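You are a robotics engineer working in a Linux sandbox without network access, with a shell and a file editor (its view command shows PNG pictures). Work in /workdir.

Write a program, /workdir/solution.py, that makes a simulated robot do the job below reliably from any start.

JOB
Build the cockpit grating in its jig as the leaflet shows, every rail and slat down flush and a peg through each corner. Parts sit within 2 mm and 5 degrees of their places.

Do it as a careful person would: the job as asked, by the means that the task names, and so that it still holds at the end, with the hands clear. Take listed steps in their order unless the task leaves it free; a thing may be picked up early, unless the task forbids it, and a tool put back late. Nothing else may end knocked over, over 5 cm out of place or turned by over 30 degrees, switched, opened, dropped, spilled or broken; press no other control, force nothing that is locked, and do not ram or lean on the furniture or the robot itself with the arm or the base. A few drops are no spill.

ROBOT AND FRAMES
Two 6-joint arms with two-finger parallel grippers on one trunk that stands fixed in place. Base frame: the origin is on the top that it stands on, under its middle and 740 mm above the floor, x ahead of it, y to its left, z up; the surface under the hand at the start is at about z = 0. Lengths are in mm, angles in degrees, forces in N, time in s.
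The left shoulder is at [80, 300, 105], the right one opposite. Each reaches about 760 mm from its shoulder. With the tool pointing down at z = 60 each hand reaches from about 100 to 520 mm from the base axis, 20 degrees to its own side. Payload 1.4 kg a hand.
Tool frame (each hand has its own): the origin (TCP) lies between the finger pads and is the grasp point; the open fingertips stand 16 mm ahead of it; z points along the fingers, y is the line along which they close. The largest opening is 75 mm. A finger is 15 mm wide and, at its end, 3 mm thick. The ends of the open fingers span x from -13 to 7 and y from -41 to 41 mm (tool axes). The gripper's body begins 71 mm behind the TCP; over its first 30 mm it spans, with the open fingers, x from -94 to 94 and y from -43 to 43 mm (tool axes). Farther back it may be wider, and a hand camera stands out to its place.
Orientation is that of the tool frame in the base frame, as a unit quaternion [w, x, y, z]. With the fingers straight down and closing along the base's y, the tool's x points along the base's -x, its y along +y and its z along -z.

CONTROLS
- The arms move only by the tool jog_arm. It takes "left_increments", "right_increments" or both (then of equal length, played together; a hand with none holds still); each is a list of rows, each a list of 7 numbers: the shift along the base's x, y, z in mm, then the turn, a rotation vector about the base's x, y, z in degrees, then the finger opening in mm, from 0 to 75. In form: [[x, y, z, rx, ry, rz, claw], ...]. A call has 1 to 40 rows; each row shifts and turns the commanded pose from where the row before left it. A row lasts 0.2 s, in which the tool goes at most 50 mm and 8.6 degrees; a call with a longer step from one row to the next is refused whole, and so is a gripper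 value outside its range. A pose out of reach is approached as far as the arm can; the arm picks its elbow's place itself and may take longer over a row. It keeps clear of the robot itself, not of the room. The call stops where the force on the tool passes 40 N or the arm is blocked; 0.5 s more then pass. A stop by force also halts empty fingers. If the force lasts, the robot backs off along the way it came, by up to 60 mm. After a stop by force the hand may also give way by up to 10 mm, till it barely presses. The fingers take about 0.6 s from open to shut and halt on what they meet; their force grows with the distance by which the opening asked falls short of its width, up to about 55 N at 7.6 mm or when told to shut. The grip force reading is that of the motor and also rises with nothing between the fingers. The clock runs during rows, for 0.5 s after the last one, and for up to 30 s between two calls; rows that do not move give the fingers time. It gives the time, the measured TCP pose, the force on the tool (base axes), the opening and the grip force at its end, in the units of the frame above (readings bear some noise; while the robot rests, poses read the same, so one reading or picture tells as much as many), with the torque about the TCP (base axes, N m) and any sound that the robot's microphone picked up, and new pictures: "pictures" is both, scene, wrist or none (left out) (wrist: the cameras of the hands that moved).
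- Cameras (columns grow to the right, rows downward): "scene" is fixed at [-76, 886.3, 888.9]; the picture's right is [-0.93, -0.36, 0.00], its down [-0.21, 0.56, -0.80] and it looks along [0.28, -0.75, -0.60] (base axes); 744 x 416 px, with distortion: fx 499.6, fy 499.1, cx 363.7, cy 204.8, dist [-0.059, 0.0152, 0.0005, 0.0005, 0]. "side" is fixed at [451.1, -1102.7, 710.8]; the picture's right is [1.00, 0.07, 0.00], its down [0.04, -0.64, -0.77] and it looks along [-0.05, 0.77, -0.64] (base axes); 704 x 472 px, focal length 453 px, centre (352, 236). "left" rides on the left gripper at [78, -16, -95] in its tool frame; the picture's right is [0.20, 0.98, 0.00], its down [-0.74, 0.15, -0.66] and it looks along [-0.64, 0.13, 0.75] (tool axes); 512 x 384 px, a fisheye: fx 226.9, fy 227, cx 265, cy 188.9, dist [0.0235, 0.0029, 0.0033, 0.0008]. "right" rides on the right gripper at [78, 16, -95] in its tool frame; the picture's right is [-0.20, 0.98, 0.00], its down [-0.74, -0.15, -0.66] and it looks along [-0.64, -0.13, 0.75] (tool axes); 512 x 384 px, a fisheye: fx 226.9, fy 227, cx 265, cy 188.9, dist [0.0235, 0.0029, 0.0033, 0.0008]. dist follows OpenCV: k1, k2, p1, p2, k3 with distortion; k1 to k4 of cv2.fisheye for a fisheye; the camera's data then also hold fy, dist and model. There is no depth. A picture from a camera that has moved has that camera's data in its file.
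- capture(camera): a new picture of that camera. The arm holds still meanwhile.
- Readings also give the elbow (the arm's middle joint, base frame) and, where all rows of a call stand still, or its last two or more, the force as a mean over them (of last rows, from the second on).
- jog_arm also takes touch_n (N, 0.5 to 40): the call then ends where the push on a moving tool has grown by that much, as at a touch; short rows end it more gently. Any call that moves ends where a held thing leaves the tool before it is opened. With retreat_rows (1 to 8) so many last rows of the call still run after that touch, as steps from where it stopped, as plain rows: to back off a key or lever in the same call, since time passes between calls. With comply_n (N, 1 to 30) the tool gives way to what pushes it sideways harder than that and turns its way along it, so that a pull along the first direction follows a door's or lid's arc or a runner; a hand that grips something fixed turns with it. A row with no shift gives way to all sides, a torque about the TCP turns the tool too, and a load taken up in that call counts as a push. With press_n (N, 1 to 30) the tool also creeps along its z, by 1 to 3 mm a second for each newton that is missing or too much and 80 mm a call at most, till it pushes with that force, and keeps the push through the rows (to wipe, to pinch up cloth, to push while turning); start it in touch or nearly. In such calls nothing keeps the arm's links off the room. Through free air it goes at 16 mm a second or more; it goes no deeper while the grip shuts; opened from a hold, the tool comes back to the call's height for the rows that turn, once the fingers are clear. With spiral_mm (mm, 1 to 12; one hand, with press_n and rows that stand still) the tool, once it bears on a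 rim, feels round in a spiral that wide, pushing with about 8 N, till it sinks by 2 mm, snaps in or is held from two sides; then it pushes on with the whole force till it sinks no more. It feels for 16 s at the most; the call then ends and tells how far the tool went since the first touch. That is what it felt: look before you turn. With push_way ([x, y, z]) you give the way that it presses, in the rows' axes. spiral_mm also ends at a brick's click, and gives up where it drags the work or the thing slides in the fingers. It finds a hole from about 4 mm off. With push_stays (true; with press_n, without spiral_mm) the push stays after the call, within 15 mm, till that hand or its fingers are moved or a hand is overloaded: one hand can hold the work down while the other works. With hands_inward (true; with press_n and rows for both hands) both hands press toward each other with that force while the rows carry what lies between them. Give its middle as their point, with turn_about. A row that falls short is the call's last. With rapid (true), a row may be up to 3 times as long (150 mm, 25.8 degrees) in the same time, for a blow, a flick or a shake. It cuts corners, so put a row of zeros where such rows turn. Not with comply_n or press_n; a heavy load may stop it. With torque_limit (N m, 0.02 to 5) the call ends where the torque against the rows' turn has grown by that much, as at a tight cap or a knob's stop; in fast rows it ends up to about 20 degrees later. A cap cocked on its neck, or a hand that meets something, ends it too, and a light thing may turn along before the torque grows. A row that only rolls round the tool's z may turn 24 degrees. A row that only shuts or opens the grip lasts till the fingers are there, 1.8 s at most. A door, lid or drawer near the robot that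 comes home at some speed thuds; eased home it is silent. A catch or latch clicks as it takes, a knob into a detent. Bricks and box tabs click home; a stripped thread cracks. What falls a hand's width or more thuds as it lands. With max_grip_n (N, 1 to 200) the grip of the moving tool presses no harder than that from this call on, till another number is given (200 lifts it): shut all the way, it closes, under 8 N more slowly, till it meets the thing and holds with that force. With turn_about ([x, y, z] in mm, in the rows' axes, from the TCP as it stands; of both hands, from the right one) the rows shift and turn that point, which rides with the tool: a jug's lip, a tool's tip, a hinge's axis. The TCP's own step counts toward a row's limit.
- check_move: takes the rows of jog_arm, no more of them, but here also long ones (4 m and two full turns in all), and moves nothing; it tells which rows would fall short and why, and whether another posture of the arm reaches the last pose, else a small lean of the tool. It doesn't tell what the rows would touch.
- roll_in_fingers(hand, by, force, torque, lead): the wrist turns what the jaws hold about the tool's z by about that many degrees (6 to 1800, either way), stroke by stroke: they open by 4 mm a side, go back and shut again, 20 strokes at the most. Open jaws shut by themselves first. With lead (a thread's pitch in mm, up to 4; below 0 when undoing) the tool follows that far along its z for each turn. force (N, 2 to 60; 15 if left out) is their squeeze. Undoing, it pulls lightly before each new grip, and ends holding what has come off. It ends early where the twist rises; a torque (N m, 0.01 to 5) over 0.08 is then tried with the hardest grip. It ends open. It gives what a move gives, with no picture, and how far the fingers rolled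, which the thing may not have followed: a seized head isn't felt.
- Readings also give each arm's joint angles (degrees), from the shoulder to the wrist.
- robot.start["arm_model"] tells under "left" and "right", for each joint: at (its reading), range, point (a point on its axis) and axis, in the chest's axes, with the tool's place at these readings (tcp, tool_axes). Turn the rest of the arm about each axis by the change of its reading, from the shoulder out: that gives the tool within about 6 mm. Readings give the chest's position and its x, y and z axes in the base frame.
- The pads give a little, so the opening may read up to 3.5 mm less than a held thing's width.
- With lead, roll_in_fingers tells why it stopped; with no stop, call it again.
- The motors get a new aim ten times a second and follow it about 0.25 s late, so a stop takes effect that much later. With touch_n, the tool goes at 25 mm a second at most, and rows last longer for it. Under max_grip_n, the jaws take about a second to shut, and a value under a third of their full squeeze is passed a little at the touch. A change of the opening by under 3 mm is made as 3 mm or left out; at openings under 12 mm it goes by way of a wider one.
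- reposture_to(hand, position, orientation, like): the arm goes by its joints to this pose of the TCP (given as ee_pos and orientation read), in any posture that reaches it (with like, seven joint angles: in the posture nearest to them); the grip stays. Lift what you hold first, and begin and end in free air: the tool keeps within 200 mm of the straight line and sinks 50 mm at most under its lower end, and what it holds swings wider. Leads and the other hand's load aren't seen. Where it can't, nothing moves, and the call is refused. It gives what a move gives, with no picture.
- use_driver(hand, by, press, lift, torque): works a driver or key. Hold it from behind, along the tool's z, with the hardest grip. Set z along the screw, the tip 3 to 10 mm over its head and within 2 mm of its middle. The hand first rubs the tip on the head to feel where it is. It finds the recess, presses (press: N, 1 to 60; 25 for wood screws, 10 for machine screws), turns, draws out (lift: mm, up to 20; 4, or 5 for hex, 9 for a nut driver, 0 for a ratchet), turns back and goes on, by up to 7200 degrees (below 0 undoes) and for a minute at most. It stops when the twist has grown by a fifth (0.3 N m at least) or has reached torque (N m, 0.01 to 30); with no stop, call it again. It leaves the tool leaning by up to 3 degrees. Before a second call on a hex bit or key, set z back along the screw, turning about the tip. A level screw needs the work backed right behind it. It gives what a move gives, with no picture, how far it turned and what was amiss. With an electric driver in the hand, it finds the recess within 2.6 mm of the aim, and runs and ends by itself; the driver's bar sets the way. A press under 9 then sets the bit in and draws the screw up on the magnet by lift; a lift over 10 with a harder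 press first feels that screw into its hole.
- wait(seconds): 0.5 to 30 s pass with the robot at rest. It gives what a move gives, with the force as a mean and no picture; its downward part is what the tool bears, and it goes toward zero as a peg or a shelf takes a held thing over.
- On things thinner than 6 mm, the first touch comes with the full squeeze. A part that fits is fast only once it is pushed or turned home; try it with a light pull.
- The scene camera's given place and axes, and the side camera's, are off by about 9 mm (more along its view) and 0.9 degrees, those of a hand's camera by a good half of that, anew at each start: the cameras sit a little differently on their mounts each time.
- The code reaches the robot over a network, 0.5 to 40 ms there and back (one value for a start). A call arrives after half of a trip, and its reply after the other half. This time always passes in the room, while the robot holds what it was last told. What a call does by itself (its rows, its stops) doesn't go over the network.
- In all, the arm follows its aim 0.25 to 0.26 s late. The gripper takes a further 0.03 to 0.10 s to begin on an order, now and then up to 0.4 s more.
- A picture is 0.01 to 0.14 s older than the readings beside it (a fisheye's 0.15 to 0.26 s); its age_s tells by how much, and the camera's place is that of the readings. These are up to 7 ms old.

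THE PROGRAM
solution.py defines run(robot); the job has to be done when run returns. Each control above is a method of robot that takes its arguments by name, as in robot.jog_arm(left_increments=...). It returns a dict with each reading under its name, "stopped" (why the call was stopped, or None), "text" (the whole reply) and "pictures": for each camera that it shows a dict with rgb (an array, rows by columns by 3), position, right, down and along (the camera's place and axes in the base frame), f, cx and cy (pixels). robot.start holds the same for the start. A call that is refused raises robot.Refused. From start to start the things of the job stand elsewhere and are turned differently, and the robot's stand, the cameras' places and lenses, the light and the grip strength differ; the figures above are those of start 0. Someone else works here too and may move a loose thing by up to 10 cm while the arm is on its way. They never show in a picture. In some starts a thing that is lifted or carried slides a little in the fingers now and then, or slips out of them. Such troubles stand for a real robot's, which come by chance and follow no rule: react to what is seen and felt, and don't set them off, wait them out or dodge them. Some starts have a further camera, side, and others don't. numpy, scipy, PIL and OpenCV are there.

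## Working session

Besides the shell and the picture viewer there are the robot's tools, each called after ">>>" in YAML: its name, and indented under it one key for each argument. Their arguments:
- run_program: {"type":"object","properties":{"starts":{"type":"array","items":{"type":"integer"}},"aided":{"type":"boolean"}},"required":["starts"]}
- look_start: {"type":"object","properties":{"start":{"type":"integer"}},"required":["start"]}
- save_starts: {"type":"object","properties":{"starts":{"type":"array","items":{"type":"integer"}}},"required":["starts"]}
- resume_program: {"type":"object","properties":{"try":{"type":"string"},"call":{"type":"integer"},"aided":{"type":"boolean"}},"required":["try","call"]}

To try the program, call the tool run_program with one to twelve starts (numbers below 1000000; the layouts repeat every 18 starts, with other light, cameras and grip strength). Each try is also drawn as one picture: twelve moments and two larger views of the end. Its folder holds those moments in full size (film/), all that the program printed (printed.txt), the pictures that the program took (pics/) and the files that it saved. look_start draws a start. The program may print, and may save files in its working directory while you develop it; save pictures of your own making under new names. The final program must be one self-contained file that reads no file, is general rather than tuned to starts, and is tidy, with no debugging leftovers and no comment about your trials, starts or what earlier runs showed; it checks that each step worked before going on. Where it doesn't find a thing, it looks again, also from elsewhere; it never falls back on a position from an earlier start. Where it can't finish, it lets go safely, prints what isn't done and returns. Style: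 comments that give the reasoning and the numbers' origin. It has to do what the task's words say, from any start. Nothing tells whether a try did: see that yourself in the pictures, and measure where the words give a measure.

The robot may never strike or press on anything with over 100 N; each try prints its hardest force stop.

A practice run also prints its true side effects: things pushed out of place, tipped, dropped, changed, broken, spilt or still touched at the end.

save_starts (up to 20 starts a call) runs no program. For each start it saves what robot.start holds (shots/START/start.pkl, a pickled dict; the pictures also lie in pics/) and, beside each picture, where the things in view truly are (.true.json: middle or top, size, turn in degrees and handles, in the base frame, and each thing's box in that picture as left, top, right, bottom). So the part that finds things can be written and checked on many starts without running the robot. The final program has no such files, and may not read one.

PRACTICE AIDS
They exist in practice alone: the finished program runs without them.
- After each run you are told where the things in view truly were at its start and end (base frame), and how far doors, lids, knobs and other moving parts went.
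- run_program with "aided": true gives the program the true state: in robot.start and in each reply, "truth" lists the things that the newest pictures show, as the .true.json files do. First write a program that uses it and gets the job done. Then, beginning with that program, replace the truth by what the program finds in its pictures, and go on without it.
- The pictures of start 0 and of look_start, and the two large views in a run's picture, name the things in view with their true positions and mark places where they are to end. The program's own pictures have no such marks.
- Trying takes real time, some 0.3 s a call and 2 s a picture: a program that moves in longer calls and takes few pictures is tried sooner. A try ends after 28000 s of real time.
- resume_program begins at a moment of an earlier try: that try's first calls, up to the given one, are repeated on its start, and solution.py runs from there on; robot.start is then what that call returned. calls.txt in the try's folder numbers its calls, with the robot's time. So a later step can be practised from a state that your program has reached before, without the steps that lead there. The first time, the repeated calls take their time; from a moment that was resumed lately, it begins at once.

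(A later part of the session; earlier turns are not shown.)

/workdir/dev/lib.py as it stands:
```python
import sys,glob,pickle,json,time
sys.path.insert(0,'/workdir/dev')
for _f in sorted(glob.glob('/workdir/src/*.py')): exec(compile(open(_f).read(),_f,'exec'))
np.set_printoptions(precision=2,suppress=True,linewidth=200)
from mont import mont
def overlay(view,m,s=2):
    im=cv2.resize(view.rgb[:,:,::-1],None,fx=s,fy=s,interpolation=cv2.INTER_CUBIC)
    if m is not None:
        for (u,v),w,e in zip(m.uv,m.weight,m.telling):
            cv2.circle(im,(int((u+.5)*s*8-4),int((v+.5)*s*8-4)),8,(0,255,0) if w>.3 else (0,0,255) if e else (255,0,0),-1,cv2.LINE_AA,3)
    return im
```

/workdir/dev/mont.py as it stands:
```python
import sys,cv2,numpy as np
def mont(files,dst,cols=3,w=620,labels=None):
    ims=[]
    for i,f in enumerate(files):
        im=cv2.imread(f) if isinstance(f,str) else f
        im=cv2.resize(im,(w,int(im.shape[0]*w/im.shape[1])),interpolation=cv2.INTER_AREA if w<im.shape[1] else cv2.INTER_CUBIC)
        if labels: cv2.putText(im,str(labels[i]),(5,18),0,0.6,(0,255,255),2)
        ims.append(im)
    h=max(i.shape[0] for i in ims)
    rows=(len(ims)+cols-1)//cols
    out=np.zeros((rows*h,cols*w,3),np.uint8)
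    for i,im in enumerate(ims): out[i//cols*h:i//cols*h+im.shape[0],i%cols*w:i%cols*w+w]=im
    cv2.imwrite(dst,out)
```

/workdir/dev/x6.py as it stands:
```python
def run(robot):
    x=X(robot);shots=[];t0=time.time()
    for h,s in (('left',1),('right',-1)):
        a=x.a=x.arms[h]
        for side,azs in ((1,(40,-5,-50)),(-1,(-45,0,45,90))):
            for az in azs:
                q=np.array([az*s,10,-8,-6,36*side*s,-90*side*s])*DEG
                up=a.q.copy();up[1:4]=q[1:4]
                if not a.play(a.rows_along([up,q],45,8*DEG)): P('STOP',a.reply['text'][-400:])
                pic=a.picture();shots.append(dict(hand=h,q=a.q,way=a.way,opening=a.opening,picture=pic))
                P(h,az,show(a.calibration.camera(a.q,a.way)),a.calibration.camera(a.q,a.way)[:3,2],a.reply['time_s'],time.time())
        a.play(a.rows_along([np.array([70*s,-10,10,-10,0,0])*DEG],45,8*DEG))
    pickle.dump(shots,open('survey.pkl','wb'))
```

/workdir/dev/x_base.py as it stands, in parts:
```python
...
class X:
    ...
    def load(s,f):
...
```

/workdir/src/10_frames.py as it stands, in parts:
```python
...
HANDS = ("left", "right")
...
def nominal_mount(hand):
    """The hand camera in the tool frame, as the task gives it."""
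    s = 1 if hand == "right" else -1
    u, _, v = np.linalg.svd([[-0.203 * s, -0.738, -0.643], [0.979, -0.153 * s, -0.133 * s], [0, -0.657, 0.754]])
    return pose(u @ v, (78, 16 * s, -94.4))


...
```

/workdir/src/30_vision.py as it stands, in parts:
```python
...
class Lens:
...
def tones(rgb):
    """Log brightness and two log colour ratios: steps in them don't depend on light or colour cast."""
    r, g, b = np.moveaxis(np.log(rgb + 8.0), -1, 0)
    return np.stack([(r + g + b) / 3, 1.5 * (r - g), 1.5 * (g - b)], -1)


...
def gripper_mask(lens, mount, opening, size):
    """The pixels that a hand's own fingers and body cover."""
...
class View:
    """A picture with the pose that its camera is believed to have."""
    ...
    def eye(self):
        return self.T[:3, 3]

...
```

View /workdir/dev/a.png

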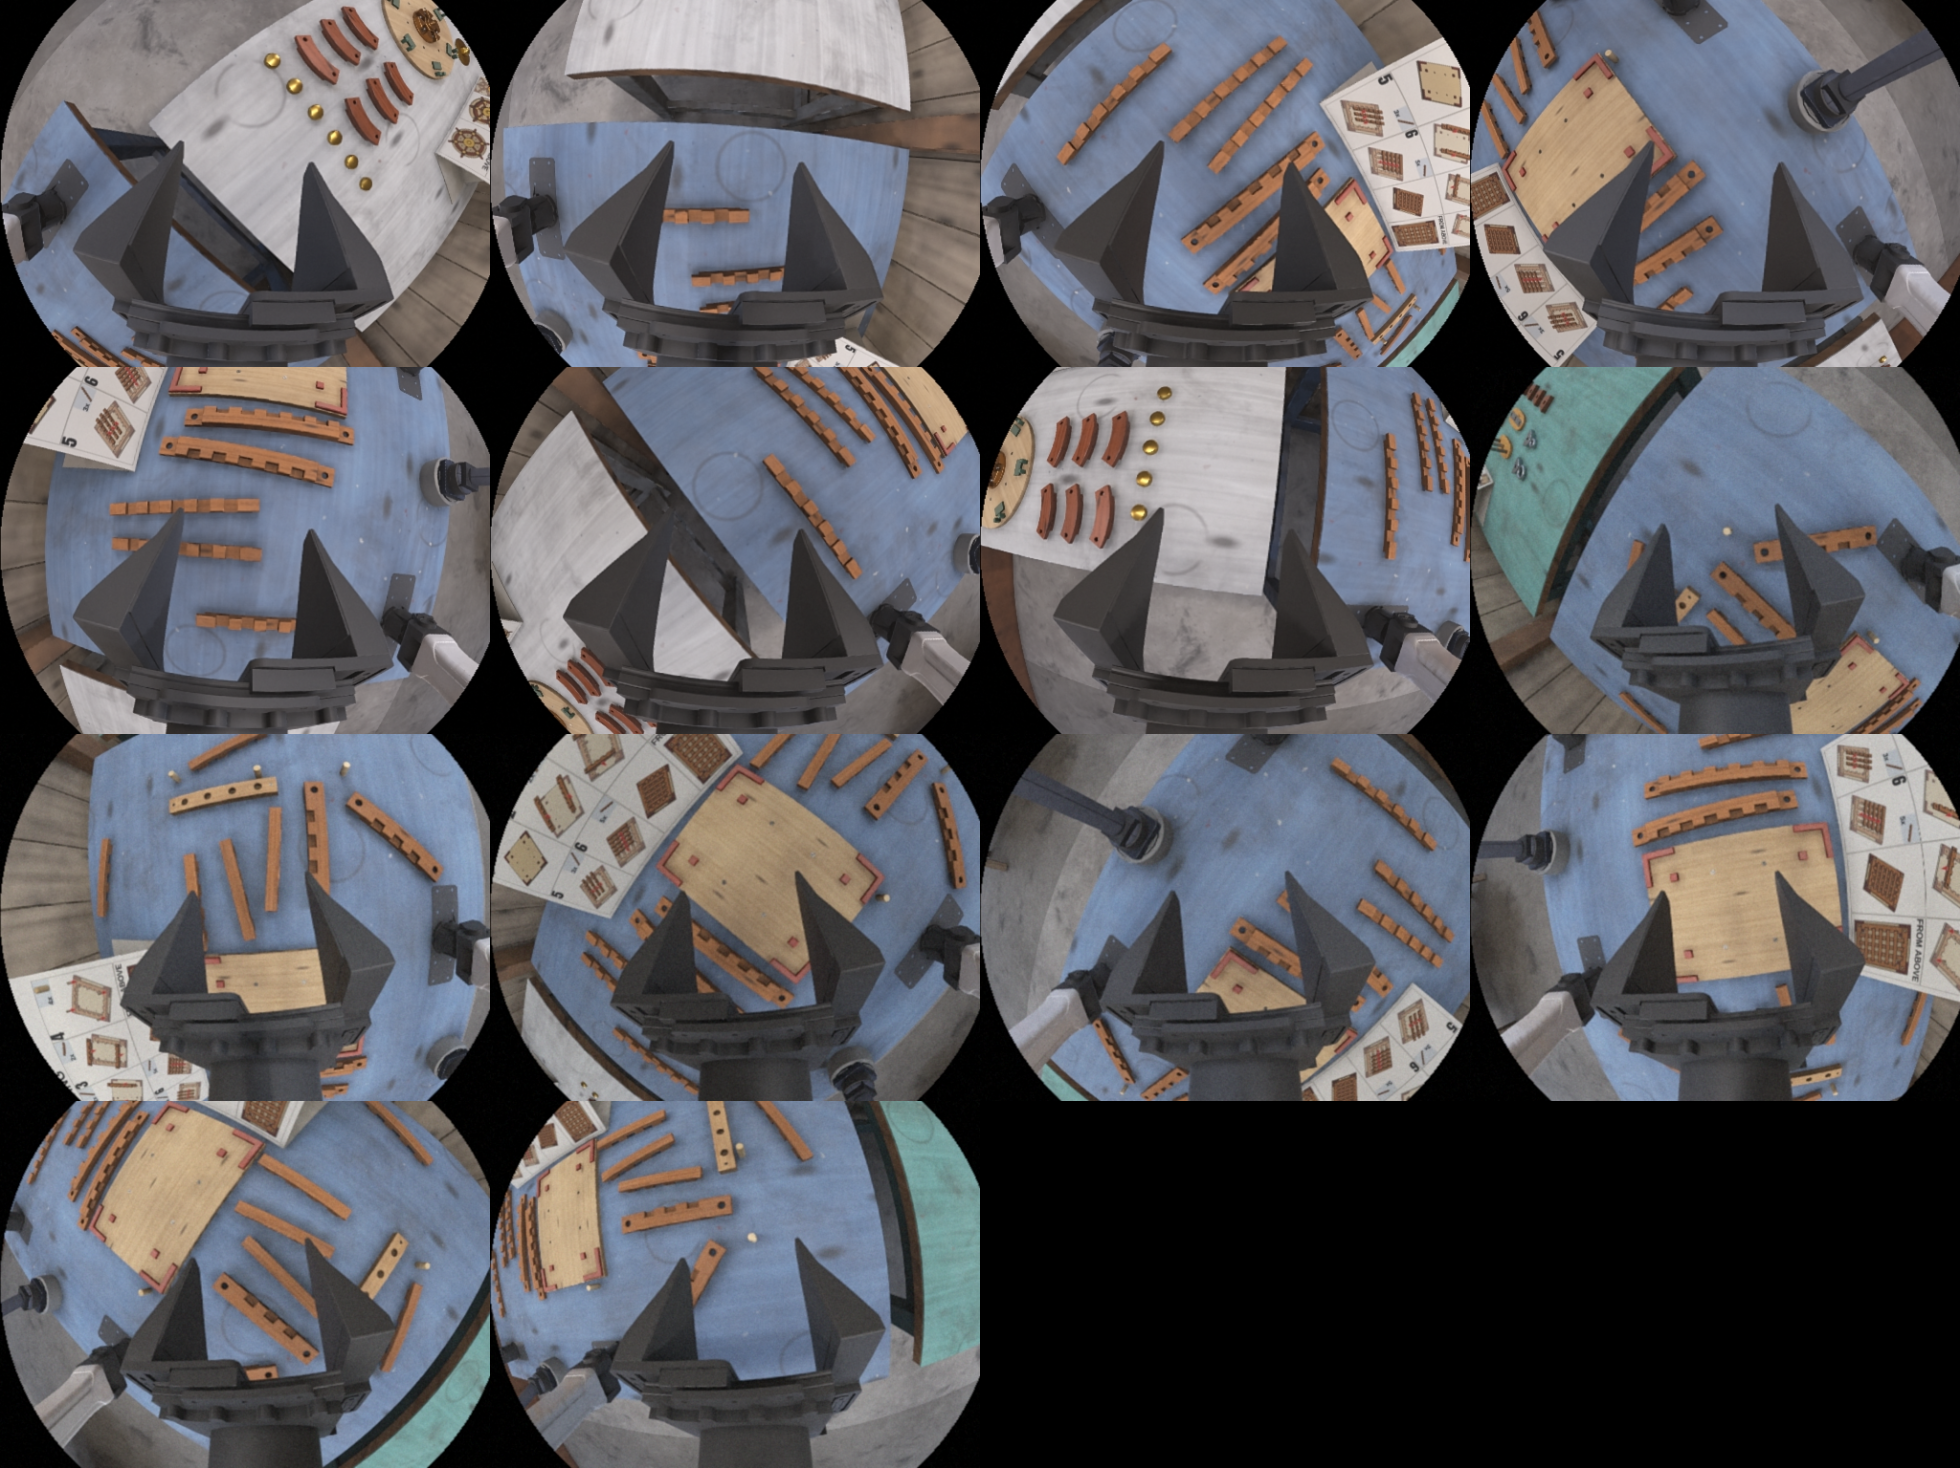

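```bash
cd /workdir
cat > dev/t11.py <<'EOF'
exec(open('/workdir/dev/lib.py').read())
for n in range(18):
    st=pickle.load(open(f'/workdir/shots/{n}/start.pkl','rb'));s=''
    for h in HANDS:
        p=st['pictures'][h];rgb=cv2.GaussianBlur(p['rgb'].astype(np.float32),(0,0),1.2);t=tones(rgb)
        m=cv2.erode(gripper_mask(Lens(p),nominal_mount(h),75,rgb.shape[:2]).astype(np.uint8),np.ones((25,25)))>0
        v=View(p,np.eye(4),cv2.dilate(m.astype(np.uint8),np.ones((45,45)))>0).free>3
        f=np.median(t[m],0);w=t[...,1]+t[...,2]-f[1]-f[2]
        b=np.median(t[v&(w<-.3)],0);k=np.median(t[v&(w>.85)],0) if (v&(w>.85)).sum()>200 else np.zeros(3)
        s+=' | f %.1f %5.2f %5.2f b %.1f %5.2f %5.2f t %.1f %5.2f %5.2f'%(*f,*b,*k)
    print('%2d'%n,s)
EOF
python3 dev/t11.py
```

```text
 0  | f 4.1  0.03 -0.07 b 4.9 -0.14 -0.26 t 4.6  0.54  0.45 | f 4.2 -0.03 -0.09 b 5.0 -0.20 -0.28 t 4.7  0.48  0.39
 1  | f 4.0  0.02 -0.02 b 4.9 -0.16 -0.19 t 4.6  0.53  0.53 | f 4.3  0.01 -0.00 b 5.1 -0.18 -0.19 t 4.9  0.51  0.51
 2  | f 4.2  0.02  0.03 b 4.9 -0.18 -0.17 t 4.7  0.49  0.53 | f 4.2  0.11  0.03 b 4.9 -0.10 -0.16 t 4.6  0.59  0.53
 3  | f 4.1  0.07  0.02 b 4.9 -0.09 -0.14 t 4.6  0.60  0.59 | f 4.1  0.04 -0.02 b 4.8 -0.11 -0.18 t 4.5  0.57  0.50
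 4  | f 4.3  0.03  0.00 b 5.1 -0.16 -0.17 t 4.9  0.49  0.53 | f 4.2  0.00 -0.01 b 5.1 -0.17 -0.18 t 4.9  0.48  0.51
 5  | f 4.4  0.01 -0.02 b 5.0 -0.17 -0.19 t 4.7  0.51  0.52 | f 4.4 -0.02 -0.03 b 5.0 -0.19 -0.18 t 4.7  0.49  0.49
 6  | f 4.2  0.06  0.06 b 5.1 -0.13 -0.10 t 4.8  0.54  0.59 | f 4.1  0.04  0.05 b 5.0 -0.14 -0.10 t 4.7  0.55  0.58
 7  | f 4.3  0.03  0.04 b 5.2 -0.14 -0.13 t 4.8  0.49  0.57 | f 4.2  0.06  0.01 b 5.3 -0.11 -0.15 t 5.0  0.52  0.53
 8  | f 4.4  0.05  0.02 b 5.1 -0.13 -0.16 t 4.9  0.54  0.54 | f 4.3 -0.00 -0.02 b 5.1 -0.17 -0.19 t 4.9  0.52  0.50
 9  | f 4.3 -0.06 -0.09 b 5.0 -0.24 -0.27 t 4.8  0.44  0.43 | f 4.2 -0.08 -0.13 b 5.0 -0.26 -0.28 t 4.7  0.43  0.38
10  | f 4.1  0.05  0.03 b 4.8 -0.12 -0.15 t 4.6  0.56  0.54 | f 4.1 -0.03 -0.05 b 5.0 -0.19 -0.21 t 4.7  0.48  0.48
11  | f 4.1  0.06 -0.00 b 4.9 -0.13 -0.18 t 4.6  0.55  0.51 | f 4.3  0.01 -0.01 b 5.0 -0.18 -0.18 t 4.7  0.51  0.47
12  | f 4.1  0.08 -0.01 b 5.0 -0.10 -0.22 t 4.8  0.57  0.49 | f 4.1  0.01 -0.05 b 5.0 -0.16 -0.24 t 4.7  0.52  0.45
13  | f 4.4  0.10  0.06 b 5.0 -0.06 -0.09 t 4.7  0.61  0.62 | f 4.5 -0.02 -0.02 b 5.1 -0.18 -0.17 t 4.9  0.51  0.52
14  | f 4.3  0.01 -0.05 b 5.1 -0.17 -0.22 t 4.9  0.48  0.48 | f 4.4  0.01 -0.05 b 5.2 -0.17 -0.21 t 5.0  0.50  0.45
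15  | f 4.3  0.07 -0.00 b 5.0 -0.10 -0.16 t 4.7  0.59  0.57 | f 4.1 -0.00 -0.05 b 5.0 -0.17 -0.20 t 4.8  0.51  0.51
16  | f 4.1  0.03 -0.00 b 4.9 -0.16 -0.17 t 4.6  0.52  0.53 | f 4.0 -0.06 -0.11 b 4.9 -0.24 -0.24 t 4.7  0.46  0.45
17  | f 4.2 -0.03 -0.05 b 5.0 -0.20 -0.22 t 4.7  0.49  0.49 | f 4.2  0.06 -0.02 b 5.0 -0.12 -0.19 t 4.8  0.56  0.50
```

```bash
cd /workdir && ls -la src dev && wc -l src/*
```

```text
dev:
total 6212
drwxr-xr-x 3 agent agent    4096 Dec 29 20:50 .
drwxr-xr-x 8 agent agent    4096 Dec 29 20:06 ..
-rw-r--r-- 1 agent agent 3714344 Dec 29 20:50 a.png
-rw-r--r-- 1 agent agent 2221543 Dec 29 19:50 b.png
-rw-r--r-- 1 agent agent    7718 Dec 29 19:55 ba4.pkl
-rw-r--r-- 1 agent agent    1375 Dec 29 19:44 base0.py
-rw-r--r-- 1 agent agent     297 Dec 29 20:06 build.py
-rw-r--r-- 1 agent agent    1511 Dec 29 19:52 col.py
-rw-r--r-- 1 agent agent    2965 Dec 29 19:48 kin.py
-rw-r--r-- 1 agent agent  256974 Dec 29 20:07 layouts.png
-rw-r--r-- 1 agent agent    1577 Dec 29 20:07 layouts.py
-rw-r--r-- 1 agent agent     577 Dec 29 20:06 lib.py
-rw-r--r-- 1 agent agent    7189 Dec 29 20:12 mock.py
drwxr-xr-x 2 agent agent    4096 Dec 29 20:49 mockrun
-rw-r--r-- 1 agent agent     628 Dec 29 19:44 mont.py
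-rw-r--r-- 1 agent agent    1755 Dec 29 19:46 t1.py
-rw-r--r-- 1 agent agent    1028 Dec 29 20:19 t10.py
-rw-r--r-- 1 agent agent     717 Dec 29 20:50 t11.py
-rw-r--r-- 1 agent agent     644 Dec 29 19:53 t2.py
-rw-r--r-- 1 agent agent     751 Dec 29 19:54 t3.py
-rw-r--r-- 1 agent agent    3063 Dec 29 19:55 t4.py
-rw-r--r-- 1 agent agent    1640 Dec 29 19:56 t5.py
-rw-r--r-- 1 agent agent     785 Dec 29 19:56 t6.py
-rw-r--r-- 1 agent agent    2422 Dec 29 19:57 t7.py
-rw-r--r-- 1 agent agent     899 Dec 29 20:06 t8.py
-rw-r--r-- 1 agent agent    1179 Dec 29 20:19 t9.py
-rw-r--r-- 1 agent agent     313 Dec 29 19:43 up.py
-rw-r--r-- 1 agent agent    1463 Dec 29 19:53 vis0.py
-rw-r--r-- 1 agent agent   13202 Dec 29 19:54 vis1.py
-rw-r--r-- 1 agent agent    1421 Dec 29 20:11 x1.py
-rw-r--r-- 1 agent agent     597 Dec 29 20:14 x2.py
-rw-r--r-- 1 agent agent     727 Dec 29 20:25 x3.py
-rw-r--r-- 1 agent agent     785 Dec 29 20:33 x4.py
-rw-r--r-- 1 agent agent     822 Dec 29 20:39 x5.py
-rw-r--r-- 1 agent agent     778 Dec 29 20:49 x6.py
-rw-r--r-- 1 agent agent   10914 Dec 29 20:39 x_base.py

src:
total 64
drwxr-xr-x 2 agent agent  4096 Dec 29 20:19 .
drwxr-xr-x 8 agent agent  4096 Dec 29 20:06 ..
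-rw-r--r-- 1 agent agent  8875 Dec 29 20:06 10_frames.py
-rw-r--r-- 1 agent agent 11524 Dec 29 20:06 20_shapes.py
-rw-r--r-- 1 agent agent 14947 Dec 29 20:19 30_vision.py
-rw-r--r-- 1 agent agent  4646 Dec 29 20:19 40_scene.py
-rw-r--r-- 1 agent agent  4738 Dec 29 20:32 50_arm.py
  236 src/10_frames.py
  215 src/20_shapes.py
  274 src/30_vision.py
  101 src/40_scene.py
   89 src/50_arm.py
  915 total
```

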